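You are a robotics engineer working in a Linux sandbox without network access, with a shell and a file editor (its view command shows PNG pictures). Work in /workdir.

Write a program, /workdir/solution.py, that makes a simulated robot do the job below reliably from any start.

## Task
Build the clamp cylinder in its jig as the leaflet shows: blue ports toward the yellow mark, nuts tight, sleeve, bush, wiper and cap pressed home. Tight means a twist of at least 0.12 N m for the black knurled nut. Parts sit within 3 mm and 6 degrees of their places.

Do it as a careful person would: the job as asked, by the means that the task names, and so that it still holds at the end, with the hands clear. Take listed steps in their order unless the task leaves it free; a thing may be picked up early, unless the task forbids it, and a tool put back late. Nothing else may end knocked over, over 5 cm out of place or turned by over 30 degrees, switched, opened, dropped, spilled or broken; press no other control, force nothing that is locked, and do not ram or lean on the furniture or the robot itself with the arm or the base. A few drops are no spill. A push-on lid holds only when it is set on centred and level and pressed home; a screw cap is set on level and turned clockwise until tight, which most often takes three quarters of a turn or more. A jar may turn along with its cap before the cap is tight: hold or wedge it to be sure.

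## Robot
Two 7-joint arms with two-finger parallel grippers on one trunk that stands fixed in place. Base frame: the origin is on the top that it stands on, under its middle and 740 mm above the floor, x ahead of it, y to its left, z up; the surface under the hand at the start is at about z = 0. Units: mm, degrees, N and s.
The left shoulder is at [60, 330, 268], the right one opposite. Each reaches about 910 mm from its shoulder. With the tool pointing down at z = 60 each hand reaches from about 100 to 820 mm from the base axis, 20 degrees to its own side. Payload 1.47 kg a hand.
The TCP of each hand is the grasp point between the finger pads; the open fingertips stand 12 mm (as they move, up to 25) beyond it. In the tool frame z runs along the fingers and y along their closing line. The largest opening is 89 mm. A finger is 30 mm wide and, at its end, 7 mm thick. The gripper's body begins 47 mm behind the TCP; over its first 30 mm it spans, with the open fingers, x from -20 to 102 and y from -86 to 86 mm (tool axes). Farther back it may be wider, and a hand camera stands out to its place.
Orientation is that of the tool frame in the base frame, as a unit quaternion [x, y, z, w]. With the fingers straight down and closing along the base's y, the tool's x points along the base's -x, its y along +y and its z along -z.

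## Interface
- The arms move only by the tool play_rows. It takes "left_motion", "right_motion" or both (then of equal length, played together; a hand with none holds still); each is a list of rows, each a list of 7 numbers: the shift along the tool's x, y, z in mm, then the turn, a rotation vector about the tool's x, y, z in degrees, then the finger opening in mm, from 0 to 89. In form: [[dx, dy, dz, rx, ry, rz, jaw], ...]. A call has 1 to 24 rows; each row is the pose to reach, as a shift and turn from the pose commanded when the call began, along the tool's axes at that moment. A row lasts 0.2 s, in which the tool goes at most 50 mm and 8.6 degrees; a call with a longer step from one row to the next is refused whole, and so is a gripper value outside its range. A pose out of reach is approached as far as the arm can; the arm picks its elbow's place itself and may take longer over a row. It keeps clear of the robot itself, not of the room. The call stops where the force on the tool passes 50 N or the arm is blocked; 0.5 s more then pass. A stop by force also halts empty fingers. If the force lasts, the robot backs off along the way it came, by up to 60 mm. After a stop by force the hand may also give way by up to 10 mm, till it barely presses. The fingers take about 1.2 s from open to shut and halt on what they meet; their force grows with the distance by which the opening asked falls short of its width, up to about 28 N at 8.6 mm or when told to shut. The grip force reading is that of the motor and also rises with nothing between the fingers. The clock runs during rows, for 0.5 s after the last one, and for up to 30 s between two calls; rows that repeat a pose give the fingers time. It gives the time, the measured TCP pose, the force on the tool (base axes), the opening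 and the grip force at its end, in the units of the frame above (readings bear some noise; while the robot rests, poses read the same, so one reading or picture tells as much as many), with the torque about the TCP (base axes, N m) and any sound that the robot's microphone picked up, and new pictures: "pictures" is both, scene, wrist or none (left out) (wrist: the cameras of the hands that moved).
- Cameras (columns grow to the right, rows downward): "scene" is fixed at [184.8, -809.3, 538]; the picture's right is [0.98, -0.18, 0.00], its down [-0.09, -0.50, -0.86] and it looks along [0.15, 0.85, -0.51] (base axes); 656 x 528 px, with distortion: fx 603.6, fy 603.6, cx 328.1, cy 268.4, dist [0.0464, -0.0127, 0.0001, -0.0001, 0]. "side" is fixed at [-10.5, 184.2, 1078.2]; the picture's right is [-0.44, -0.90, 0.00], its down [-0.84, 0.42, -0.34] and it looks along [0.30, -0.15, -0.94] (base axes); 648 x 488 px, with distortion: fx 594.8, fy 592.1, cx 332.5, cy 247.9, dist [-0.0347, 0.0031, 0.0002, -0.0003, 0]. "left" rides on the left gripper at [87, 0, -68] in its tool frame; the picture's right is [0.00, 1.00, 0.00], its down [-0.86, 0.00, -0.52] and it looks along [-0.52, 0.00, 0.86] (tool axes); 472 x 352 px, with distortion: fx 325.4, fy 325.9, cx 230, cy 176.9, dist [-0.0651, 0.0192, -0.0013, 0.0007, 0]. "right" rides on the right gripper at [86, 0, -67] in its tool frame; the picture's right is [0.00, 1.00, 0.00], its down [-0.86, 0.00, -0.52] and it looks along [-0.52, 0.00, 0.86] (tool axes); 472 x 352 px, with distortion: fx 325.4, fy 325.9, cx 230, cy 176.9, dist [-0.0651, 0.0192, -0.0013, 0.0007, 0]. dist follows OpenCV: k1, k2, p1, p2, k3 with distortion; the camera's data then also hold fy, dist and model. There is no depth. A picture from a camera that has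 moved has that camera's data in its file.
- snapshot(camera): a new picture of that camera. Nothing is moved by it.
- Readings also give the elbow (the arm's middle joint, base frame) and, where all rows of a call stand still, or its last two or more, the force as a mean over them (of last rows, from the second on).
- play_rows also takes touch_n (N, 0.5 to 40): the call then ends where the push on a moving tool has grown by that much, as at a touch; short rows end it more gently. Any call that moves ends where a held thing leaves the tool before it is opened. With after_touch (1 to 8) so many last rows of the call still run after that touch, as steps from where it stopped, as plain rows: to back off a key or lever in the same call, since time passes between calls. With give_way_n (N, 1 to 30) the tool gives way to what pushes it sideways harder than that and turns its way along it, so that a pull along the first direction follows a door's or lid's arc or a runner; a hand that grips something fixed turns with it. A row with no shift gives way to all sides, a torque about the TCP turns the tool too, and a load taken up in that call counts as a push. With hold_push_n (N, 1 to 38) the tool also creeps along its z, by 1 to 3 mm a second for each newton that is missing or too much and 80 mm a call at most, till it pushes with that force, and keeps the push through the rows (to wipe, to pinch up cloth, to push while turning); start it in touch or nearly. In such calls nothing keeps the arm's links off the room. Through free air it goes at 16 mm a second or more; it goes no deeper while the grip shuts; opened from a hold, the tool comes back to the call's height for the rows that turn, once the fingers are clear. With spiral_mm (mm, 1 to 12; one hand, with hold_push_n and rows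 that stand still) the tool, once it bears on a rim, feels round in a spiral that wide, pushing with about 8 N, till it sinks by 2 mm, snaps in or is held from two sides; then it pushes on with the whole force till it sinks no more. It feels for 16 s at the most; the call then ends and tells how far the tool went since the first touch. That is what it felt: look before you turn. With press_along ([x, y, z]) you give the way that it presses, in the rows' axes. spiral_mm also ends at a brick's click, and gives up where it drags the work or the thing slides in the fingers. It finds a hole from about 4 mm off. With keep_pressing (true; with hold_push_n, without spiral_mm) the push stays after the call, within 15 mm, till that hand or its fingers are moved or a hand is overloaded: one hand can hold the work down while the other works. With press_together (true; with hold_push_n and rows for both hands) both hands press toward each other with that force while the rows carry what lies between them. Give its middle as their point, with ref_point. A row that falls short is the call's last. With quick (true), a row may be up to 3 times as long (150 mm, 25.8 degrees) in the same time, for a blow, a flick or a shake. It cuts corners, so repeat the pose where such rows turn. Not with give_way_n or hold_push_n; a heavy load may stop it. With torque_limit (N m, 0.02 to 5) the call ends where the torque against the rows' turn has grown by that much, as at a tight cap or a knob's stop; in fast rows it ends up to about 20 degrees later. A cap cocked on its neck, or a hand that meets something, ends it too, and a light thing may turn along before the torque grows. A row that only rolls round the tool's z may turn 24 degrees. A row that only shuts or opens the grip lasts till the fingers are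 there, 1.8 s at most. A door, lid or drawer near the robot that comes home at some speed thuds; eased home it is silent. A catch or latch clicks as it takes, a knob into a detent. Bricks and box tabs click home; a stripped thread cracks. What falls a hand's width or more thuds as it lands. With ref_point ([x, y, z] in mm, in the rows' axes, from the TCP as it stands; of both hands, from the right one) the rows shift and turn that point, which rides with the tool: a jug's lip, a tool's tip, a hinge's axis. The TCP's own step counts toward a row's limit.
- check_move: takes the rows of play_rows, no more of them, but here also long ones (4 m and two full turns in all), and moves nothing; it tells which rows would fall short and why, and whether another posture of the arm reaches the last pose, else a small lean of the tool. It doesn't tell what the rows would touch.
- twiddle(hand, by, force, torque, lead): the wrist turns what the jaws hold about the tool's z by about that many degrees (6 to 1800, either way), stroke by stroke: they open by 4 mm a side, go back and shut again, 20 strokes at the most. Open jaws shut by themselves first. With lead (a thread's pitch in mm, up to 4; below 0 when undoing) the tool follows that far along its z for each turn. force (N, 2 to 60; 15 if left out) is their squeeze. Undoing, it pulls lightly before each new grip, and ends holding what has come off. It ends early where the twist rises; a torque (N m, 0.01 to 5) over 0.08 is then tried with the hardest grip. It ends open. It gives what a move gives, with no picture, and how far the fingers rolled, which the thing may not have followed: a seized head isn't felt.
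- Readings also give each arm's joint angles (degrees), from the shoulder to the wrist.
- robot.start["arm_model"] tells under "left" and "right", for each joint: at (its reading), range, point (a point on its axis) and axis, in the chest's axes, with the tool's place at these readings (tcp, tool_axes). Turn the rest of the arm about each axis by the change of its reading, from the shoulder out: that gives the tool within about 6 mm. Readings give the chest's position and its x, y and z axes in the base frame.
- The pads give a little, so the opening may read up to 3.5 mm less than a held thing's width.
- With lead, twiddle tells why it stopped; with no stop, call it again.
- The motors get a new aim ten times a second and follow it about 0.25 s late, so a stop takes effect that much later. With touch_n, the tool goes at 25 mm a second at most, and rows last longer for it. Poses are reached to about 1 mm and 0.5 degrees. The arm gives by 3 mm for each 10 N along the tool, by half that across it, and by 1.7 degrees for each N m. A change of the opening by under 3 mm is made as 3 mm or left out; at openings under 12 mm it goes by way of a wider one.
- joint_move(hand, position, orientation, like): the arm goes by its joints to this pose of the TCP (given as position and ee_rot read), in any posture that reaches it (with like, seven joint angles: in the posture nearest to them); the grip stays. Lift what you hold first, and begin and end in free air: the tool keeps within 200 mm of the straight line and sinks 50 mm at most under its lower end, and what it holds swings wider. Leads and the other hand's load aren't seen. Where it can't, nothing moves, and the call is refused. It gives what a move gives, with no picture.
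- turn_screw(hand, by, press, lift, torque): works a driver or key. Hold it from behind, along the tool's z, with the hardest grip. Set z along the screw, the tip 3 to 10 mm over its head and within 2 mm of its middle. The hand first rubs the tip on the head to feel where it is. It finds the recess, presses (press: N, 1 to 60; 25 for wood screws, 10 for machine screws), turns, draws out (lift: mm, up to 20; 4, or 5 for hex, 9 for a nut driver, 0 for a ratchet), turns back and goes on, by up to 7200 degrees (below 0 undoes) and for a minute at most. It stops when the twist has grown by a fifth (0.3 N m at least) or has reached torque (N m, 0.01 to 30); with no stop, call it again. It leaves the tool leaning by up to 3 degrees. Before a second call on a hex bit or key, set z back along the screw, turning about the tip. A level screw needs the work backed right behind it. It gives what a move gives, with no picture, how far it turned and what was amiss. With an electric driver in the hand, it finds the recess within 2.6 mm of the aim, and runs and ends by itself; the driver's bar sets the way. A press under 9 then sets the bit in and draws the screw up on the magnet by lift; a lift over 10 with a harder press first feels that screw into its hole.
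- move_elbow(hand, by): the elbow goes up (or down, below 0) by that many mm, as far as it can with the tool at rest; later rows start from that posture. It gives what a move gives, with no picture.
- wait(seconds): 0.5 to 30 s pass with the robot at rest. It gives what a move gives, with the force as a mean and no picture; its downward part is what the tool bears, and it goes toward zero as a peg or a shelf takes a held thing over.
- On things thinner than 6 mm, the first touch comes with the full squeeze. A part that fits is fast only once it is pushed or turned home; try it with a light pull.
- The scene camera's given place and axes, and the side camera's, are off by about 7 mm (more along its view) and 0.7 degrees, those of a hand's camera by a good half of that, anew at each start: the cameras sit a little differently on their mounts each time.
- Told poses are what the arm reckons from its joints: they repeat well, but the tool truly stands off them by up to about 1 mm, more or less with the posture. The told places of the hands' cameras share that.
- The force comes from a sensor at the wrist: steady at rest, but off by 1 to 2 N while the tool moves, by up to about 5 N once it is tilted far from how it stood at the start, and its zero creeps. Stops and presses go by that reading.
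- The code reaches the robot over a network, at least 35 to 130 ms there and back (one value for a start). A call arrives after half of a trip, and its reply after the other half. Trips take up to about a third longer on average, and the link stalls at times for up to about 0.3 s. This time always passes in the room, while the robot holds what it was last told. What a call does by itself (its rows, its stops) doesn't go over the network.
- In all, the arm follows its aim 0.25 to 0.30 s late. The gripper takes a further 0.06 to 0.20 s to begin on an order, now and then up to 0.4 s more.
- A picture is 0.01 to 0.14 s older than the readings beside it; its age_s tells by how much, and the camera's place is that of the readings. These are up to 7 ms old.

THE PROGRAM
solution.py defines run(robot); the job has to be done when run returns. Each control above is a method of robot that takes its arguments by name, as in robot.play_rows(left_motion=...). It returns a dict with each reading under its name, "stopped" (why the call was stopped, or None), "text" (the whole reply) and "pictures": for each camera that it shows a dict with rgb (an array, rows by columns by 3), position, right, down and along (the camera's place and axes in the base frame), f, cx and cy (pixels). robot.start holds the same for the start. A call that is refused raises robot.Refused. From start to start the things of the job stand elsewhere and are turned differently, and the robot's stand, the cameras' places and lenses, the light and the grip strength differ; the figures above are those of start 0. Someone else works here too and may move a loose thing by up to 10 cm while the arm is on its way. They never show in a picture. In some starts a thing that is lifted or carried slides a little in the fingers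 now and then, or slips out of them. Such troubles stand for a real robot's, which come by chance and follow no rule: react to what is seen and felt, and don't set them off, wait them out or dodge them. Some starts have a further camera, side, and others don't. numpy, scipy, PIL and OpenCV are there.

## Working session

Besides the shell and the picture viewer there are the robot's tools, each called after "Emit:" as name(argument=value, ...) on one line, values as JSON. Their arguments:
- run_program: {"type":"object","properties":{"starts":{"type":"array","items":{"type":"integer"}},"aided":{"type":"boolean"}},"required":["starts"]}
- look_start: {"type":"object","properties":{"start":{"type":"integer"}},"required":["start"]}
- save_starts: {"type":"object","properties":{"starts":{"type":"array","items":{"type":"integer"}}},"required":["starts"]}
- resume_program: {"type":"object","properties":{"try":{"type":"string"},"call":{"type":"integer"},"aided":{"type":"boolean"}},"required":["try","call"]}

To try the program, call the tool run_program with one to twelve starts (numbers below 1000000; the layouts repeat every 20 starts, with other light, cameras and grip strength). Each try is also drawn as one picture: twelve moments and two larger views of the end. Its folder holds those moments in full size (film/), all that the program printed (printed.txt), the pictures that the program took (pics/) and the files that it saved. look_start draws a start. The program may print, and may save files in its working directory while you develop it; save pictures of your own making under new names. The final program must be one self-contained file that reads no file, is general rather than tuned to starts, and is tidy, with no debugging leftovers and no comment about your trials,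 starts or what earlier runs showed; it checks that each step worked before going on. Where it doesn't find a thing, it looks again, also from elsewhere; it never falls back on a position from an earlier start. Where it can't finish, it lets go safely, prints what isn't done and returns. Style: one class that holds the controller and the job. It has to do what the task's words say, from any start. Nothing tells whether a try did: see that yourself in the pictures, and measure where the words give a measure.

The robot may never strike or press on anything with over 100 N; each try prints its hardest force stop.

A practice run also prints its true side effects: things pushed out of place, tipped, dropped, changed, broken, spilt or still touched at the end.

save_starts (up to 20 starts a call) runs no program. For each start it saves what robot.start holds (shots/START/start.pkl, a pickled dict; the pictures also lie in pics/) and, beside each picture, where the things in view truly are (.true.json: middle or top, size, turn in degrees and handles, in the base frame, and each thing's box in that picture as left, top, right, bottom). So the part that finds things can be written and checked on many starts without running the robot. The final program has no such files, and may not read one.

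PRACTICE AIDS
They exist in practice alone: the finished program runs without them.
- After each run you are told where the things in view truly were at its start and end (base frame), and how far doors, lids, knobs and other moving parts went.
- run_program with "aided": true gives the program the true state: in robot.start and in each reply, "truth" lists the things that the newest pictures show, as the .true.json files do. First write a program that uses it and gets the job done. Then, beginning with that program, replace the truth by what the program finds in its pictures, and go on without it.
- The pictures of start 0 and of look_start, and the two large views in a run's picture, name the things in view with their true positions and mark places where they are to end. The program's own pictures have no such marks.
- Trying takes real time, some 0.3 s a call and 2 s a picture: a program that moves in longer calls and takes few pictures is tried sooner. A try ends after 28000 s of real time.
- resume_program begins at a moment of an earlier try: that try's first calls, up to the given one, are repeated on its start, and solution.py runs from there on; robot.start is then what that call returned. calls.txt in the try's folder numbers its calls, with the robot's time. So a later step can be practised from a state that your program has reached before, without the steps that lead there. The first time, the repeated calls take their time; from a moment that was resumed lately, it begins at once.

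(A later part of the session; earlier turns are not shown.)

```bash
cd /workdir && cat src/45_parts.py
```

```text
# ---------------------------------------------------------------- what the things look like
#
# A kind of thing has its origin in its middle and its z along its axis, upward as it is built in.
#   solids:   upright prisms (x, y, half width, rounding, low, high) that hold it
#   outlines: (convex corners, contrast) that it shows upright (1), lying (0) and upside down (-1)
#   patterns: (colour, height, area, weight) layers that it shows from above, for each way to lie
#   side:     the height of its middle while it lies, and how far its top then dips

def annulus(inner, outer):
    return lambda x, y: (np.hypot(x, y) >= inner) & (np.hypot(x, y) <= outer)


def border(half_x, half_y, inner, outer, x0=0.0):
    """The band between two distances from a rectangle's edge; negative ones lie inside it."""
    def area(x, y):
        out = np.maximum(np.abs(x - x0) - half_x, np.abs(y) - half_y)
        return (out >= inner) & (out <= outer)
    return area


def at_tie_rods(x, y):
    return np.hypot(np.abs(x) - 22, np.abs(y) - 22) < 3


def square(z, half=29.0, chamfer=3.0):
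    return np.vstack([box((-half, half), (chamfer - half, half - chamfer), [z]),
                      box((chamfer - half, half - chamfer), (-half, half), [z])])


def make_kind(height, solids, outlines, patterns, count=1, period=0, side=None, is_ring=False):
    radius = max(half + rounding for _, _, half, rounding, _, _ in solids)
    outlines = {lie: [(corners - UP * height / 2, contrast) for corners, contrast in shapes]
                for lie, shapes in outlines.items()}
    return Record(height=height, radius=radius, solids=solids, outlines=outlines, patterns=patterns,
                  count=count, period=period, side=side or (radius, 0), is_ring=is_ring)


def ring_kind(colour, contrast, radius, bore, profile, count=1):
    height = profile[-1][1]
    pattern = [(colour, height + 6, annulus(bore + 0.5, radius - 0.5), 1),
               (colour, height + 6, annulus(radius + 3, radius + 7), -1),
               (colour, height + 6, annulus(0, max(bore - 3, 2)), -0.4)]
    body = [(turned(*profile), contrast)]
    return make_kind(height, [(0, 0, 0, radius, 0, height)], {1: body, 0: body}, {"upright": pattern}, count,
                     is_ring=True)


def plug_kind(colour, contrast, profile, bore, count=1, stands_on_head=False):
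    radius, height = max(r for r, _ in profile), profile[-1][1]
    pattern = [(colour, 0.7 * height, annulus(bore, radius), 1),
               (colour, 0.7 * height, annulus(radius + 6, radius + 10), -1)]
    body = [(turned(*profile), contrast)]
    outlines = {1: body + [(circle(bore, height), DARKER)] * bool(bore), 0: body}
    if stands_on_head:
        outlines[-1] = body + [(circle(bore, 0), DARKER)]
    return make_kind(height, [(0, 0, 0, radius, 0, height)], outlines, {"either": pattern}, count)


def slab_pattern(z, half_x, half_y, x0=0.0):
    return [("grey", z, border(half_x, half_y, -99, -1, x0), 0.9), ("grey", z, border(half_x, half_y, 8, 16, x0), -0.8)]


TIE_RODS = np.array([[22.0, 22, 0], [-22, -22, 0], [22, -22, 0], [-22, 22, 0]])
PARTS = {
    "end cover": make_kind(
        117, [(0, 0, 26, 3, 0, 20), (0, 0, 0, 20, 20, 29)] + [(x, y, 0, 3, 20, 117) for x, y, _ in TIE_RODS],
        {1: [(square(20), GREYER), (circle(20, 28), None), (circle(8.7, 28), DARKER)]
         + [(circle(2.2, 117, 12) + at, GREYER) for at in TIE_RODS],
         0: [(np.vstack([square(0), square(20)]), PALER)]
         + [(cylinder(2.7, 26, 117, 8) + at, PALER) for at in TIE_RODS]},
        {"upright": [("grey", 20, border(29, 29, -8, -2), 0.5), ("grey", 28, annulus(10, 19), 0.5),
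                     ("grey", 20, border(29, 29, 4, 10), -0.8), ("shadow", 27, at_tie_rods, -0.5)],
         "fallen": slab_pattern(45, 10, 29, -48)
         + [("grey", 49, lambda x, y: border(40, 1.5, -9, 0, 15)(x, abs(y) - 22), 0.4)]},
        period=90, side=(27, 2.5)),
    "rod cover": make_kind(
        27, [(0, 0, 26, 3, 0, 27)],
        {1: [(square(27), GREYER), (circle(9.2, 27), DARKER)] + [(circle(3.7, 27, 16) + at, DARKER) for at in TIE_RODS],
         0: [(np.vstack([square(9), square(27)]), GREYER)],
         -1: [(square(9), GREYER), (circle(6.7, 0), DARKER)] + [(circle(3.7, 9, 16) + at, DARKER) for at in TIE_RODS]},
        {"upright": [("grey", 27, border(29, 29, -16, -2), 0.8), ("grey", 27, border(29, 29, 4, 10), -0.8),
                     ("shadow", 27, at_tie_rods, 0.4)],
         "fallen": slab_pattern(45, 9, 29, 4.5)}, period=90),
    "barrel": make_kind(
        56, [(0, 0, 0, 23.5, 0, 56)],
        {1: [(circle(23.5, 56), GREYER), (circle(20.8, 56), DARKER)], 0: [(cylinder(23.5, 0, 56), GREYER)]},
        {"upright": [("grey", 56, annulus(20.5, 23.5), 1.2), ("grey", 56, annulus(27, 31), -0.6),
                     ("grey", 56, annulus(0, 17), -0.6)],
         "fallen": slab_pattern(30, 28, 22)}),
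    "blue seal": ring_kind("blue", (-0.7, 0, 0.7), 19.5, 10.5, [(19, 0), (19.4, 3), (19, 6)]),
    "white ring": ring_kind("white", (0, 0.3, 0.7), 19.5, 10.5, [(19.4, 6)]),
    "gasket": ring_kind("dark", DARKER, 26, 20.5, [(25.8, 0), (26, 2), (25.8, 4)], count=2),
    "piston plate": ring_kind("dark", DARKER, 19, 6.5, [(18.6, 0), (18.6, 6)]),
    "wiper": ring_kind("green", (-0.6, 1, -0.4), 11.5, 6, [(9, 0), (11.4, 4.5), (11.4, 6.5), (10, 8)]),
    "piston rod": make_kind(
        127, [(0, 0, 0, 19.5, 12, 17), (0, 0, 0, 10, 0, 29), (0, 0, 0, 6, 29, 127)],
        {1: [(circle(18.8, 17), GREYER), (circle(4.2, 127), GREYER)],
         0: [(cylinder(19, 12, 17), PALER), (cylinder(5, 116, 127), PALER), (cylinder(6, 30, 114), PALER),
             (cylinder(8, 0, 8), PALER)]},
        {"upright": [("grey", 17, annulus(12, 18.5), 0.7), ("grey", 127, annulus(0, 4), 0.5),
                     ("grey", 17, annulus(23, 28), -0.7), ("grey", 127, annulus(11, 16), -0.3)],
         "lying": [("grey", 17, border(50, 3, -9, 0, 10), 0.8), ("grey", 17, border(3, 14, -9, 0, -47), 0.4),
                   ("grey", 17, border(56, 6, 4, 10, 7), -0.8)]}, side=(13, 7)),
    "bush": plug_kind("bronze", (0.8, -0.8, -0.2), [(9, 0), (13, 12), (13, 23)], 6.5, stands_on_head=True),
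    "cap": plug_kind("red", (0.5, -1, 0.3), [(7.8, 0), (7.8, 17), (6.8, 18)], 0),
    "sleeve": plug_kind("brass", (0.1, 0.2, -1), [(9.7, 0), (10.1, 1), (10.1, 13), (9.7, 14)], 6.8),
    "nut": plug_kind("dark", DARKER, [(7.2, 0), (7.8, 0.7), (7.8, 19.3), (7.2, 20)], 0, count=4),
}

EITHER_END = ("nut", "sleeve", "barrel")  # both ends look alike

# The trays: half sizes, the socket (x, y, radius), and the bars and pegs (x, y, half x, half y, top).
BAR_TOP = 26.0
TRAYS = (((85, 135), (42.5, 95, 8.5),
          [(x, y, 6, half, BAR_TOP) for x, y, half in
           ((-42.5, 95, 22), (-42.5, 5, 28), (42.5, 5, 28), (-42.5, -87, 22), (42.5, -87, 22))]),
         ((105, 65), (-25, 30, 10),
          [(25, 30, 6, 15, BAR_TOP)] + [(x, -30, 2.5, 2.5, 30) for x in (-75, -25, 25, 75)]))
LEAFLET = np.vstack([box((-6, 150), (-228, 228), [0]), box((115, 150), (-228, 228), [280])])


# ---------------------------------------------------------------- solids

def prism(middle, yaw, half_x, half_y, rounding, low, high):
    """An upright solid over a rounded rectangle, as a row of numbers."""
    return [middle[0], middle[1], yaw, half_x, half_y, rounding, low, high]


def loose_part(name, position, axes):
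    """A part outside the cylinder. `views` gathers the pictures of one that may rest in any way."""
    return Record(name=name, position=position, axes=axes, either_end=name in EITHER_END, oriented=False,
                  at_start=False, views=[], failures=[])


def lie_of(axes):
    """1 for a part that stands upright, -1 for one upside down, 0 for one that lies."""
    return int(np.sign(axes[2, 2])) if abs(axes[2, 2]) > 0.8 else 0


def is_askew(part):
    """Whether a ring leans on something."""
    return PARTS[part.name].is_ring and abs(part.axes[2, 2]) < 0.99


def solids_of(part):
    """The prisms that hold a part as it lies."""
    kind, found = PARTS[part.name], []
    for x, y, half, rounding, low, high in kind.solids:
        ends = part.position + (np.array([[x, y, low], [x, y, high]]) - UP * kind.height / 2) @ part.axes.T
        rise = (half + rounding) * np.linalg.norm(part.axes[:2, 2])
        heights = ends[:, 2].min() - rise, ends[:, 2].max() + rise
        if lie_of(part.axes) or kind.is_ring:
            found.append(prism(ends.mean(0), bearing(part.axes[:, 0]), half, half, rounding, *heights))
        else:
            found.append(prism(ends.mean(0), bearing(part.axes[:, 2]), apart(*ends) / 2, half + rounding, 0, *heights))
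    return found


def distances(points, solids):
    """How far each point lies outside each prism as seen from above; negative within."""
    x, y, yaw, half_x, half_y, rounding = np.array(solids, np.float32).reshape(-1, 8).T[:6]
    cos, sin = np.cos(np.radians(yaw)), np.sin(np.radians(yaw))
    dx, dy = points[..., :1].astype(np.float32) - x, points[..., 1:2].astype(np.float32) - y
    out_x, out_y = np.abs(dx * cos + dy * sin) - half_x, np.abs(dy * cos - dx * sin) - half_y
    return (np.hypot(np.maximum(out_x, 0), np.maximum(out_y, 0)) + np.minimum(np.maximum(out_x, out_y), 0)
            - rounding)


def ground_under(points, floors):
    return np.max((distances(points, floors) < 0) * np.array(floors)[:, 7], axis=-1)


def hide(views, corners):
    """Marks what a convex body covers in the views as of no further use."""
    for view in views:
        if np.any((corners - view.origin) @ view.axes[2] > 20):
            cv2.fillConvexPoly(view.blocked, cv2.convexHull(project(view, corners).round().astype(np.int32)), 255)


def hide_solids(views, solids, margin=2.0):
    for x, y, yaw, half_x, half_y, rounding, low, high in solids:
        corners = box((-half_x, half_x), (-half_y, half_y), (low, high)) @ turn_z(yaw).T + [x, y, 0]
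        hide(views, (corners[:, None] + circle(rounding + margin, 0, 16)).reshape(-1, 3))


def copies(views):
    """The same views, with masks of their own."""
    return [Record(**{**vars(view), "blocked": view.blocked.copy()}) for view in views]


# ---------------------------------------------------------------- finding things

class Plan:
    """Several views laid over one another, as seen from above at some height over the ground."""

    def __init__(self, views, low, high, cell, floors=None):
        self.views, self.cell = views, cell
        self.size = 4 * np.ceil((np.array(high) - low) / (4 * cell)).astype(int)
        self.points = box(*(start + cell * np.arange(n) for start, n in zip(low, self.size)), [0])
        self.points = self.points.reshape(*self.size, 3)
        self.shades, self.layers = {}, {}
        if floors:
            self.points[..., 2] = ground_under(self.points, floors)

    def layer(self, colour, z):
        """How much of a colour each cell shows at that height; 0 where no view covers it."""
        if (colour, z) not in self.layers:
            coarse = cv2.resize(self.points, None, fx=0.25, fy=0.25) + UP * z
            total = np.zeros((*self.size, 2), np.float32)
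            for k, view in enumerate(self.views):
                pixels = project(view, coarse)
                rows, columns = np.nonzero(in_picture(view, pixels, 0))
                if len(rows) == 0:
                    continue
                if (colour, k) not in self.shades:
                    self.shades[colour, k] = likeness(cv2.GaussianBlur(view.image, (3, 3), 0.6), colour)
                cells = np.s_[rows.min():rows.max() + 1, columns.min():columns.max() + 1]
                weight = (unit(view.origin - coarse[cells])[..., 2] ** 3 * 300 / (view.origin[2] - z)) ** 2
                pixels, weight = (cv2.resize(a.astype(np.float32), None, fx=4, fy=4) for a in (pixels[cells], weight))
                free = (view.blocked == 0).astype(np.float32)
                seen = cv2.remap(cv2.merge([self.shades[colour, k] * free, free]), pixels, None, cv2.INTER_LINEAR)
                total[tuple(slice(4 * c.start, 4 * c.stop) for c in cells)] += seen * weight[..., None]
            self.layers[colour, z] = total[..., 0] / np.maximum(total[..., 1], 1e-3)
        return self.layers[colour, z]

    def scores(self, pattern, yaw, reach):
        """How well a pattern, which spreads that far, fits at each cell."""
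        steps = self.cell * np.arange(-math.ceil(reach / self.cell), math.ceil(reach / self.cell) + 1)
        fine = (steps[:, None] + self.cell * np.array([-0.25, 0.25])).ravel()
        along = heading(yaw)
        x, y = along[0] * fine[:, None] + along[1] * fine, along[0] * fine - along[1] * fine[:, None]
        kernels = {}
        for colour, z, area, weight in pattern:
            kernel = area(x, y).reshape(len(steps), 2, len(steps), 2).mean((1, 3), np.float32)
            kernels[colour, z] = kernels.get((colour, z), 0) + kernel * weight / kernel.sum()
        return sum(cv2.filter2D(self.layer(*key), -1, kernel, borderType=cv2.BORDER_CONSTANT)
                   for key, kernel in kernels.items())

    def peaks(self, pattern, yaws, reach, count, least):
        """(score, point on the ground, yaw) of the places that fit a pattern best."""
        best, best_yaw = np.zeros((2, *self.size), np.float32)
        for yaw in yaws:
            scores = self.scores(pattern, yaw, reach)
            best_yaw[scores > best] = yaw
            best = np.maximum(best, scores)
        found = []
        while len(found) < count and best.max() > least:
            row, column = np.unravel_index(best.argmax(), best.shape)
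            found.append((best[row, column], self.points[row, column], float(best_yaw[row, column])))
            cv2.circle(best, (int(column), int(row)), round(0.6 * reach / self.cell), 0, -1)
        return found


def best_views(views, point, count=3):
    """The nearest views in which the point shows."""
    def shows(view):
        pixels = project(view, point + circle(8, 0, 6))
        return np.mean(in_picture(view, pixels, 6) & (sample(view.blocked, pixels) == 0)) > 0.6
    return sorted(filter(shows, views), key=lambda view: np.linalg.norm(view.origin - point))[:count]


def find_furniture(views, jig):
    """The fixed things: floors to lie on, solids to keep off, spots that look like parts, the leaflet."""
    plan = Plan(views, (-100, -900), (1000, 900), 7.0)
    floors = [prism((0, 0), 0, 5000, 5000, 0, 0, 0),
              prism(jig.middle - 7.5 * heading(jig.yaw), jig.yaw, 67.5, 70, 0, 0, JIG_TOP)]
    screws = box((-45, 45), (-55, 55), [0]) @ turn_z(jig.yaw).T + jig.middle
    spots = [prism(screw, 0, 0, 0, 5.5, JIG_TOP, JIG_TOP + 6) for screw in screws]
    solids = spots + [prism(jig.middle + turn_z(jig.yaw + 90 * quarter) @ [34.8, side, 0], jig.yaw + 90 * quarter,
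                            5.2, 6.6, 0, JIG_TOP, 22) for quarter in range(4) for side in (-18.1, 18.1)]
    for (half_x, half_y), (x, y, radius), stands in TRAYS:
        pattern = [("grey", TRAY_TOP, border(half_x, half_y, -22, -2), 1),
                   ("grey", TRAY_TOP, border(half_x, half_y, 4, 22), -1)]
        for _, middle, yaw in plan.peaks(pattern, range(0, 180, 5), math.hypot(half_x, half_y) + 30, 1, 0.65):
            edge = [(box((-half_x, half_x), (-half_y, half_y), [TRAY_TOP]), GREYER)]
            tray = fit(views, edge, middle, turn_z(yaw), (5, 5, 0, 0, 0, 3), (9, 4, 2))
            socket = [(circle(radius, TRAY_TOP) + [x, y, 0], DARKER)]
            axes = max((tray.axes, turn_z(180) @ tray.axes), key=lambda axes: fit(
                views, socket, tray.position, axes, (1, 1, 0, 0, 0, 0), (3,)).match)
            floors.append(prism(tray.position, bearing(axes[:, 0]), half_x, half_y, 0, 0, TRAY_TOP))
            spots.append(prism(tray.position + axes @ [x, y, 0], 0, 0, 0, radius, TRAY_TOP, TRAY_TOP))
            solids += [prism(tray.position + axes @ [*stand[:2], 0], bearing(axes[:, 0]), *stand[2:4], 0,
                             TRAY_TOP, stand[4]) for stand in stands]
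    pattern = [("wood", 0, border(8, 205, -99, 0, -14), 0.4), ("grey", 0, border(10, 205, -99, 0, 14), 0.6),
               ("wood", 0, border(10, 205, -99, 0, 14), -0.6),
               ("wood", 0, lambda x, y: (np.abs(x - 14) < 10) & (np.abs(np.abs(y) - 240) < 25), 0.2)]
    leaflets = []
    for _, foot, yaw in plan.peaks(pattern, jig.yaw + np.arange(-45, 46, 3), 270, 1, 0.6):
        leaflets.append(LEAFLET @ turn_z(yaw).T + foot)
        solids += [prism(foot + (front + 137) / 2 * heading(yaw), yaw, (137 - front) / 2, 216, 0, 0, 2 * front + 44)
                   for front in range(-6, 120, 15)]
    label = prism(jig.middle - 59.5 * heading(jig.yaw), jig.yaw, 11, 35, 0, JIG_TOP, JIG_TOP)
    return Record(floors=floors, solids=solids, spots=spots, leaflets=leaflets, label=label)


def lying(yaw, dip=0.0):
    """The axes of a part that lies with its top toward yaw, that much below the level."""
    return turn_z(yaw) @ Rotation.from_euler("y", 90 + dip, degrees=True).as_matrix()


def outlines_of(name, lie):
    return PARTS[name].outlines.get(lie, PARTS[name].outlines[0])


def is_faint(name, lie):
    """Whether the part shows as thin, shiny rods, whose edges are hard to make out."""
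    return outlines_of(name, lie)[0][1] == PALER


def fit_part(views, name, position, axes, spread, reaches=(5, 3, 2)):
    lie = lie_of(axes)
    found = fit(views, outlines_of(name, lie), position, axes, spread, reaches,
                tolerance=1.7 if is_faint(name, lie) else 0.9)
    found.name = name
    return found


def ways_to_rest(name, way, yaw, ground, has_fallen):
    """(height of the middle, axes, freedom to turn, doubt) of the ways in which a part can rest on the ground."""
    kind, ways = PARTS[name], []
    if way in ("upright", "either"):
        levels = [ground] * has_fallen + [BAR_TOP] if kind.is_ring and ground == TRAY_TOP else [ground]
        ends = [np.eye(3)] + [FLIP] * (has_fallen and -1 in kind.outlines)
        ways += [(level + kind.height / 2, turn_z(yaw) @ end, (0, 0, 6 * bool(kind.period)), 0.03 * k)
                 for k, level in enumerate(levels) for end in ends]
    if way == "either":
        ways += [(ground + kind.radius, lying(turn), (4, 4, 25), 0.05)
                 for turn in range(0, 360 if name == "bush" else 180, 45)]
    elif way != "upright":
        props = (0, 7, 14) if has_fallen and name != "piston rod" else (0,)
        ways += [(ground + kind.side[0] + prop * kind.height / 120, lying(yaw, kind.side[1] - prop),
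                  (3, 3, 5) if has_fallen else (1, 1, 5), prop / 200) for prop in props]
    if kind.is_ring and has_fallen:
        ways += [(ground + kind.height / 2 + kind.radius * math.sin(math.radians(tilt)), lying(turn, tilt - 90),
                  (8, 8, 0), 0.12) for tilt in (20, 45) for turn in range(0, 360, 60)]
    return ways


def settle(views, name, way, middle, yaw, floors, has_fallen):
    """The part that best explains the views, from the ways in which it can rest about that point."""
    views = best_views(views, middle)
    if not views:
        return None
    ray, fits = middle - views[0].origin, []
    for z, axes, turns, doubt in ways_to_rest(name, way, yaw, float(ground_under(middle, floors)), has_fallen):
        guess = middle + ray * (z - middle[2]) / ray[2] if has_fallen else at_height(middle, z)
        loose = len(views) > 1 or turns[0] == 8
        for height in (4, 0.5) if loose else (0.7,):
            found = fit_part(views, name, guess, axes, (3, 3, height, *turns), (8, 4, 2) if has_fallen else (5, 3, 2))
            if lowest_point(found) > ground_under(found.position + circle(PARTS[name].radius, 0, 8), floors).min() - 3:
                break
        found.doubt = doubt
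        fits.append(found)
    return max(fits, key=lambda found: found.match - found.doubt)


def lowest_point(part):
    return min(solid[6] for solid in solids_of(part))


def pattern_height(pattern):
    return max(pattern, key=lambda layer: layer[3])[1]


def find_parts(views, wanted, furniture, known, low=(-60, -900), high=(950, 900), has_fallen=False):
    """Looks for so many parts of each name, leaving out what the known solids cover."""
    views = copies(views)
    hide_solids(views, furniture.spots + known)
    for leaflet in furniture.leaflets:
        hide(views, leaflet)
    plan = Plan(views, low, high, 2.0, furniture.floors)
    parts, missing = [], dict(wanted)
    # The holes of the other parts look like nuts, so the nuts come last.
    for names in ([name for name in wanted if name != "nut"], [name for name in wanted if name == "nut"]):
        candidates = []
        for name in filter(wanted.get, names):
            kind = PARTS[name]
            for way, pattern in kind.patterns.items():
                if way == "fallen" and not has_fallen:
                    continue
                lies = way in ("lying", "fallen")
                yaws = range(0, 360 if lies else kind.period or 1, 6)
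                reach = max(kind.height / 2 * lies, 1.4 * kind.radius) + 13
                for score, foot, yaw in plan.peaks(pattern, yaws, reach, wanted[name] + 5, 0.15 if has_fallen else 0.3):
                    middle = foot + UP * (kind.side[0] if lies else pattern_height(pattern) if kind.is_ring
                                          else kind.height / 2)
                    found = settle(views, name, way, middle, yaw, furniture.floors, has_fallen)
                    if found:
                        on_label = name == "sleeve" and distances(foot, [furniture.label])[0] < 3
                        part = loose_part(name, found.position, found.axes)
                        part.match, part.quality = found.match, found.match + 0.5 * score - 0.27 * on_label
                        candidates.append(part)
        for part in sorted(candidates, key=lambda part: -part.quality):
            taken = [solid for other in parts for solid in solids_of(other)]
            if part.quality > 0.7 and missing[part.name] and np.all(distances(part.position, taken) > 2):
                parts.append(part)
                missing[part.name] -= 1
                hide_solids(views, solids_of(part))
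        plan.layers.clear()
    return parts


def laid_down(part, floors):
    """The pose in which a part rests on its ground, nearest to the one given."""
    kind, lie = PARTS[part.name], lie_of(part.axes)
    ground = float(ground_under(part.position, floors))
    if not lie:
        axis = lying(bearing(part.axes[:, 2]), kind.side[1])[:, 2]
        height = ground + kind.side[0]
    else:
        on_bar = kind.is_ring and part.position[2] - kind.height / 2 > (TRAY_TOP + BAR_TOP) / 2
        axis, height = lie * UP, (BAR_TOP if on_bar else ground) + kind.height / 2
    return at_height(part.position, height), Rotation.align_vectors(axis, part.axes[:, 2])[0].as_matrix() @ part.axes


def refit(views, part, floors):
    """A known part's pose from close views. One that lies flat keeps to its ground."""
    if is_askew(part):
        return fit_part(views, part.name, part.position, part.axes, (3, 3, 1, 2, 2, 2), (8, 4, 2))
    position, axes = laid_down(part, floors)
    turns = (0, 0, 5 * bool(PARTS[part.name].period)) if lie_of(axes) else (3, 3, 10)
    if part.position[2] > position[2] + 4:
        axes = axes if lie_of(axes) else part.axes
        return fit_part(views, part.name, part.position, axes, (3, 3, 3, *turns), (8, 4, 2))
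    return fit_part(views, part.name, position, axes, (3, 3, 0.7, *turns), (8, 4, 2))


def shows_in_place(view, part):
    """Whether a part that was fitted in the cylinder is really there. Much of its outline is hidden."""
    if part.name != "gasket":
        return part.match > 0.25
    front = bearing(view.origin - part.position) + np.arange(-24, 25, 8)
    wall = np.array([part.position + 25.5 * heading(azimuth) + UP for azimuth in front])
    is_dark = likeness(sample(view.image, project(view, wall)), "dark").mean() > 0.7
    return part.match > 0.45 or (is_dark and part.position[2] < 60)  # the barrel's bore is dark by itself


def marked_face(part, axes):
    """The middle and normal of the face with a cover's port, or with the cap's opening, given its axes."""
    kind = PARTS[part.name]
    if kind.period:
        height = 10 if part.name == "end cover" else 18
        return part.position + axes @ [kind.radius, 0, height - kind.height / 2], axes[:, 0]
    return part.position - axes[:, 2] * kind.height / 2, -axes[:, 2]


def shows_mark(views, part, axes):
    """Whether the part has its port or opening where these axes put it; None if no view shows that face."""
    middle, normal = marked_face(part, axes)
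    if part.name == "cap":
        colours = face_colours(views, middle, normal, 2.5, 0.55)
        side = face_colours(views, part.position + UP * 6, UP, 4, 0.3) if abs(normal[2]) < 0.8 else colours
        if colours is None or side is None:
            return None
        return bool(np.median(colours[:, 0]) < min(85, 0.6 * np.median(side[:, 0]) if side is not colours else 85))
    colours = face_colours(views, middle, normal, 5, 0.25)
    if colours is None:
        return None
    red, blue, _ = tones(colours)
    return bool(np.percentile(blue - red, 80) > -0.17)


def face_colours(views, middle, normal, radius, least):
    """The colours round a face's middle in the view that shows it largest, in pixels a mm, if one does."""
    across = unit(np.cross(normal, UP if abs(normal[2]) < 0.8 else heading(0)))
    steps = np.linspace(-radius, radius, 5)
    points = middle + box(steps, steps, [0]) @ np.array([across, np.cross(normal, across), normal])
    colours = None
    for view in views:
        pixels, ray = project(view, points), view.origin - middle
        size = view.focal[0] * (ray @ normal) / (ray @ ray)
        if size > least and np.all(in_picture(view, pixels) & (sample(view.blocked, pixels) == 0)):
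            least, colours = size, sample(view.image, pixels)
    return colours
```

```bash
cd /workdir && cat src/60_class.py src/35_fit.py
```

```text
class Unfinished(Exception):
    """A step that could not be done."""


class Lost(Exception):
    """The part has left the fingers."""


class CylinderBuilder:
    """The controller of both arms, and the job."""

    def __init__(self, robot):
        self.robot = robot
        self.state = dict(robot.start)
        self.arms = {hand: self.arm_model(hand) for hand in HANDS}
        self.aim = {hand: self.pose(hand) for hand in HANDS}
        self.jaw = dict.fromkeys(HANDS, OPEN)
        self.parked = set()
        self.refused = {hand: np.zeros((0, 7)) for hand in HANDS}  # postures that an arm did not get to
        self.mount = {hand: np.zeros(6) for hand in HANDS}
        self.balance = {}
        self.jig = None
        self.jig_by = {}  # the jig's middle as each hand's camera sees it
        self.views = []  # the latest pictures of the bench
        self.furniture = Record(floors=[], solids=[], spots=[], leaflets=[])
        self.bare = np.zeros((0, 3))  # points at which the bench was seen to be bare
        self.loose, self.built, self.held = [], [], None
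        self.unseen = None  # a part that did not show in the cylinder and is being looked for
        self.snaps, self.done, self.doubts = 0, 0, []

    def arm_model(self, hand):
        model = self.robot.start["arm_model"][hand]
        return Record(at=np.array(model["at"]), range=np.array(model["range"]),
                      point=np.array(model["point"]), axis=np.array([unit(a) for a in model["axis"]]),
                      tcp=np.array(model["tcp"]), tool=np.array(model["tool_axes"]).T,
                      chest=np.array(self.robot.start["chest position"]))

    # ------------------------------------------------------------ readings

    def call(self, control, **arguments):
        reply = getattr(self.robot, control)(**arguments)
        self.state.update(reply)
        self.snaps += "snap" in str(reply.get("heard", ""))
        held = self.held
        if held and ("left the tool" in str(reply["stopped"]) or self.opening(held.hand) < held.width - 4):
            self.aim[held.hand] = self.pose(held.hand)
            raise Lost
        return reply

    def pose(self, hand):
        return (np.array(self.state[f"{hand}_position"], float),
                Rotation.from_quat(self.state[f"{hand}_ee_rot"]).as_matrix())

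    def force(self, hand):
        return np.array(self.state[f"{hand}_force"], float)

    def opening(self, hand):
        return self.state[f"{hand}_grip_width"]

    # ------------------------------------------------------------ motion

    def play(self, hand, poses, **options):
        """Takes the tool through the poses; tells whether it got to the last one."""
        for first in range(0, len(poses), 24):
            batch = poses[first:first + 24]
            origin, axes = self.aim[hand]
            rows = [[*(axes.T @ (p - origin)).tolist(),
                     *Rotation.from_matrix(axes.T @ r).as_rotvec(degrees=True).tolist(), self.jaw[hand]]
                    for p, r in batch]
            reply = self.call("play_rows", **{f"{hand}_motion": rows}, **options)
            position, reached = self.pose(hand)
            miss = Rotation.from_matrix(reached.T @ batch[-1][1]).magnitude()
            slack = 6 + np.linalg.norm(self.force(hand))
            if reply["stopped"] or np.linalg.norm(position - batch[-1][0]) > slack or miss > 0.07:
                self.aim[hand] = (position, batch[-1][1] if miss < 0.015 else reached)
                return False
            self.aim[hand] = batch[-1]
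        return True

    def move(self, hand, position=None, axes=None, step=40.0, **options):
        """A straight move, `step` mm to the row."""
        start, start_axes = self.aim[hand]
        shift = np.zeros(3) if position is None else np.asarray(position, float) - start
        turn = np.zeros(3) if axes is None else Rotation.from_matrix(start_axes.T @ axes).as_rotvec()
        count = max(1, math.ceil(np.linalg.norm(shift) / step), math.ceil(np.linalg.norm(turn) / 0.14))
        shares = np.arange(1, count + 1) / count
        return self.play(hand, [(start + s * shift, start_axes @ Rotation.from_rotvec(s * turn).as_matrix())
                                for s in shares], **options)

    def shift(self, hand, by, **options):
        return self.move(hand, self.aim[hand][0] + by, **options)

    def feel(self, hand, position, limit=4.0, step=4.0):
        """A slow move that ends at a touch; tells whether the way was free."""
        rest = self.force(hand)
        for _ in range(6):
            if self.move(hand, position, step=step, touch_n=limit):
                return np.linalg.norm(self.force(hand) - rest) < limit + 1
            if not self.state["stopped"]:
                break
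            self.shift(hand, min(1.0, np.linalg.norm(position - self.aim[hand][0]))
                       * unit(position - self.aim[hand][0]))
            if np.linalg.norm(self.force(hand) - rest) > min(0.5 * limit, 2.0):
                break
        return False

    def grip(self, hand, opening):
        self.jaw[hand] = float(np.clip(opening, 0, OPEN))
        self.move(hand)

    def posture(self, hand):
        return np.array(self.state[f"{hand}_joint angles"], float)

    def carried(self, hand):
        """Points on the hand and on what it holds, in the tool frame."""
        points = gripper_points(self.jaw[hand])
        if self.held and self.held.hand == hand:
            kind = PARTS[self.held.name]
            hull = cylinder(1.4 * kind.radius, -kind.height / 2, kind.height / 2, 12)
            points = np.vstack([points, hull @ self.held.axes.T + self.held.position])
        return points

    def high_over(self, hand, position, axes, posture):
        """A place over the given one from which the arm can swing across everything, and its posture."""
        tallest = max([130] + [solid[7] for part in self.loose + self.built for solid in solids_of(part)])
        height = max(position[2], tallest + 55 - (self.carried(hand) @ axes[2]).min())
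        inward = heading(bearing(self.arms[hand].point[0] - position))
        tops = np.array([at_height(position, height) + pull * inward for pull in (0, 30, 60, 100, 150, -60)])
        angles, costs, _ = postures_for(self.arms[hand], tops, np.array([axes] * len(tops)), [posture] * len(tops))
        first = np.argmax(np.isfinite(costs))
        return tops[first], angles[first]

    def rise(self, hand):
        position, axes = self.aim[hand]
        top, _ = self.high_over(hand, position, axes, self.posture(hand))
        if apart(top, position) > 1:
            self.move(hand, at_height(position, min(top[2], position[2] + 80)))
        if top[2] > position[2] + 1:
            self.move(hand, top)

    def joint_move(self, hand, position, axes, posture):
        try:
            self.call("joint_move", hand=hand, position=np.asarray(position, float).tolist(),
                      orientation=Rotation.from_matrix(axes).as_quat().tolist(), like=posture.tolist())
        except self.robot.Refused:
            return False
        arrived = np.linalg.norm(self.pose(hand)[0] - position) < 5
        self.aim[hand] = (np.asarray(position, float), axes) if arrived else self.pose(hand)
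        return arrived

    def swing(self, hand, position, axes, posture, detours=2):
        """A move by the joints high over the bench, by a detour where the direct way is not open."""
        arm = self.arms[hand]
        path = np.linspace(self.posture(hand), posture, 17)
        _, _, places, frames = forward_kinematics(arm, path)
        gaps = clearance(self.carried(hand), places, frames, self.obstacles(), 30)
        if gaps.min() >= min(gaps[0], gaps[-1], 25) - 2 and self.joint_move(hand, position, axes, posture):
            return True
        if detours == 0:
            return False
        out = places[8] - at_height(arm.point[0], places[8, 2])
        via = at_height(arm.point[0], max(places[8, 2], 360)) + unit(out) * np.clip(np.linalg.norm(out), 300, 440)
        angles, costs, _ = inverse_kinematics(arm, via[None], frames[8:9], path[8:9])
        via, angles = (via, angles[0]) if np.isfinite(costs[0]) else (places[8], path[8])
        return (self.swing(hand, via, frames[8], angles, detours - 1)
                and self.swing(hand, position, axes, posture, detours - 1))

    def come_down(self, hand, position, axes, posture):
        """Brings the tool to a pose from above; tells whether it got there."""
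        other = HANDS[1 - HANDS.index(hand)]
        if other not in self.parked:
            self.park(other)
        self.parked.discard(hand)
        self.rise(hand)
        top, high_posture = self.high_over(hand, position, axes, posture)
        if self.swing(hand, top, axes, high_posture) and (np.linalg.norm(top - position) < 1
                                                          or self.move(hand, position)):
            return True
        self.refused[hand] = np.vstack([self.refused[hand], posture])
        return False

    def doubt(self, hand, posture):
        """An extra cost for a posture like those that the arm did not get to."""
        return 4 * ramp(np.abs(self.refused[hand] - posture).max(1), 60, 15).sum()

    def go_over(self, options, height):
        """Brings a hand to `height(option)` over the best option that it gets to; gives that one, or None."""
        options = list(options)
        for _ in range(min(len(options), 6)):
            option = min(options, key=lambda option: option.cost + self.doubt(option.hand, option.posture))
            options.remove(option)
            if self.come_down(option.hand, option.position + UP * height(option), option.axes, option.posture):
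                return option
        return None

    def park(self, hand):
        """Takes a hand out of the way, high up at its own side."""
        self.rise(hand)
        arm = self.arms[hand]
        side = np.sign(arm.point[0, 1])
        for azimuth in (50, 30, 70, 10):
            position = at_height(arm.point[0], 330) + 320 * heading(side * azimuth)
            axes = tool_axes(side * (azimuth + 60))
            if self.swing(hand, position, axes, inverse_kinematics(arm, position[None], axes[None])[0][0]):
                break
        self.parked.add(hand)

    # ------------------------------------------------------------ looking

    def view_of(self, picture, camera):
        """A picture, colour-balanced and with its camera's true place."""
        view = make_view(picture, camera)
        colour = bench_colour(view)
        if colour is not None:
            tint = self.balance.get(camera, WOOD / colour)
            self.balance[camera] = (tint * WOOD.sum() / (tint @ colour)).astype(np.float32)
        view.image *= self.balance.get(camera, 1.0)
        if camera in HANDS:
            view.tool, view.opening = self.pose(camera), self.opening(camera)
            view.told_origin = view.tool[0] + view.tool[1] @ CAMERA_PLACE
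            remount(view, self.mount[camera])
        view.blocked = finger_mask(view)
        return view

    def look(self, camera):
        return self.view_of(self.robot.snapshot(camera=camera)["pictures"][camera], camera)

    def look_at(self, point, distance, hands=HANDS, leans=(31, 15, 0, -15), yaws=None):
        """A picture of the point from about that far, by whichever hand and turn suits best."""
        options = []
        for hand in hands:
            turns = [(yaw, lean) for yaw in (range(0, 360, 15) if yaws is None else yaws) for lean in leans]
            frames = np.array([tool_axes(*turn) for turn in turns])
            positions = point - frames @ (CAMERA_PLACE + distance * CAMERA_AIM)
            angles, costs, _ = postures_for(self.arms[hand], positions, frames)
            costs += np.abs(angles - self.posture(hand)).max(1) / 300 + 0.3 * (hand in self.parked)
            costs[clearance(gripper_points(OPEN), positions, frames, self.obstacles(), 30) < 25] = np.inf
            costs += [abs(lean - leans[0]) / 40 for _, lean in turns]
            options += [Record(hand=hand, cost=cost, position=position, axes=axes, posture=posture)
                        for cost, position, axes, posture in zip(costs, positions, frames, angles) if np.isfinite(cost)]
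        option = self.go_over(options, lambda _: 0)
        if option is None:
            return None
        if self.jaw[option.hand] < OPEN:
            self.grip(option.hand, OPEN)
        return self.look(option.hand)

    def find_jig(self):
        """The jig's rough place, from the pictures of the start or else by searching the bench."""
        sightings = [spot_jig(self.view_of(picture, camera))
                     for camera, picture in self.robot.start["pictures"].items()]
        places = [(380, 100), (380, -150), (380, 350), (600, 0), (380, -400), (200, 0)]
        while True:
            score, middle, yaw = max(sightings, key=lambda s: s[0])
            if score > 0.6:
                view = self.look_at(at_height(middle, JIG_TOP), 380)
                score, middle, yaw = spot_jig(view) if view else (0, None, None)
                if score > 0.7:
                    self.jig = Record(middle=middle, yaw=yaw)
                    return view
            if not places:
                raise Unfinished("the jig was not found")
            view = self.look_at(at_height(places.pop(0), 0), 430)
            sightings = [spot_jig(view) if view else (0, None, None)]

    def on_jig(self, x, y, z=0.0):
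        """A point given in the jig's own axes; the yellow mark lies toward its -x."""
        return self.jig.middle + turn_z(self.jig.yaw) @ [x, y, z]

    def survey(self):
        """Pictures of the whole bench round the jig, and closer ones of the jig by each hand."""
        views = [self.find_jig()]
        spots = [self.on_jig(x, y) for x in (-140, 110) for y in (-340, -115, 115, 340)]
        for hand in sorted(HANDS, key=lambda h: h in self.parked):
            shoulder, other = (self.arms[h].point[0] for h in (hand, HANDS[1 - HANDS.index(hand)]))
            base_yaw = bearing(self.jig.middle - shoulder) + np.sign(shoulder[1]) * 95
            for turn, lean, distance in ((-45, 0, 290), (0, 31, 280), (45, 10, 290)):
                views.append(self.look_at(self.on_jig(-10, 0, JIG_TOP), distance, [hand], (lean, lean - 10),
                                          base_yaw + turn + np.array([0, 10, -10])))
            own = [spot for spot in spots if apart(spot, shoulder) <= apart(spot, other)]
            for spot in sorted(own, key=lambda s: abs(s[1] - self.jig.middle[1])):
                views.append(self.look_at(spot, 420, [hand]) or self.look_at(spot, 520))
        views = [view for view in views if view]
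        found = [calibrate([view for view in views if view.camera == hand], self.jig) for hand in HANDS]
        self.mount = {hand: mount for hand, (mount, _, _) in zip(HANDS, found)}
        self.jig_by = {hand: middle for hand, (_, middle, _) in zip(HANDS, found)}
        self.jig = Record(middle=(found[0][1] + found[1][1]) / 2, yaw=(found[0][2] + found[1][2]) / 2)
        return views

def fit(views, bodies, position, axes, spread, reaches=(6, 3, 2), least=8.0, tolerance=0.9):
    """The pose at which the bodies' outlines best match the pictures' edges.

    `spread` tells how far the guess may be off: along x, y and z, and in turns about them.
    """
    spread = np.maximum(np.array(spread, float), 1e-3)

    def pose(x):
        return position + x[:3], Rotation.from_rotvec(x[3:], degrees=True).as_matrix() @ axes

    def errors(x, matches, scale):
        shape = placed(bodies, *pose(x * spread))
        return np.concatenate([soften(edge_errors(view, shape, match), scale)
                               for view, match in zip(views, matches)] + [x])

    x = np.zeros(6)
    for reach in reaches:
        matches = [match_edges(view, placed(bodies, *pose(x * spread)), reach, least) for view in views]
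        x = least_squares(errors, x, args=(matches, max(0.5, reach / 5)), max_nfev=6).x
    shape = placed(bodies, *pose(x * spread))
    close = sum(np.sum(np.abs(edge_errors(view, shape, match)) < tolerance) for view, match in zip(views, matches))
    seen = sum(match.seen for match in matches)
    position, axes = pose(x * spread)
    return Record(position=position, axes=axes, match=close / (seen + 5), seen=seen,
                  tilt=math.degrees(math.acos(np.clip(axes[2, 2], -1, 1))))


def turned(*profile, count=40):
    """A convex body of revolution from (radius, height) pairs."""
    return np.vstack([circle(radius, z, count) for radius, z in profile])
```

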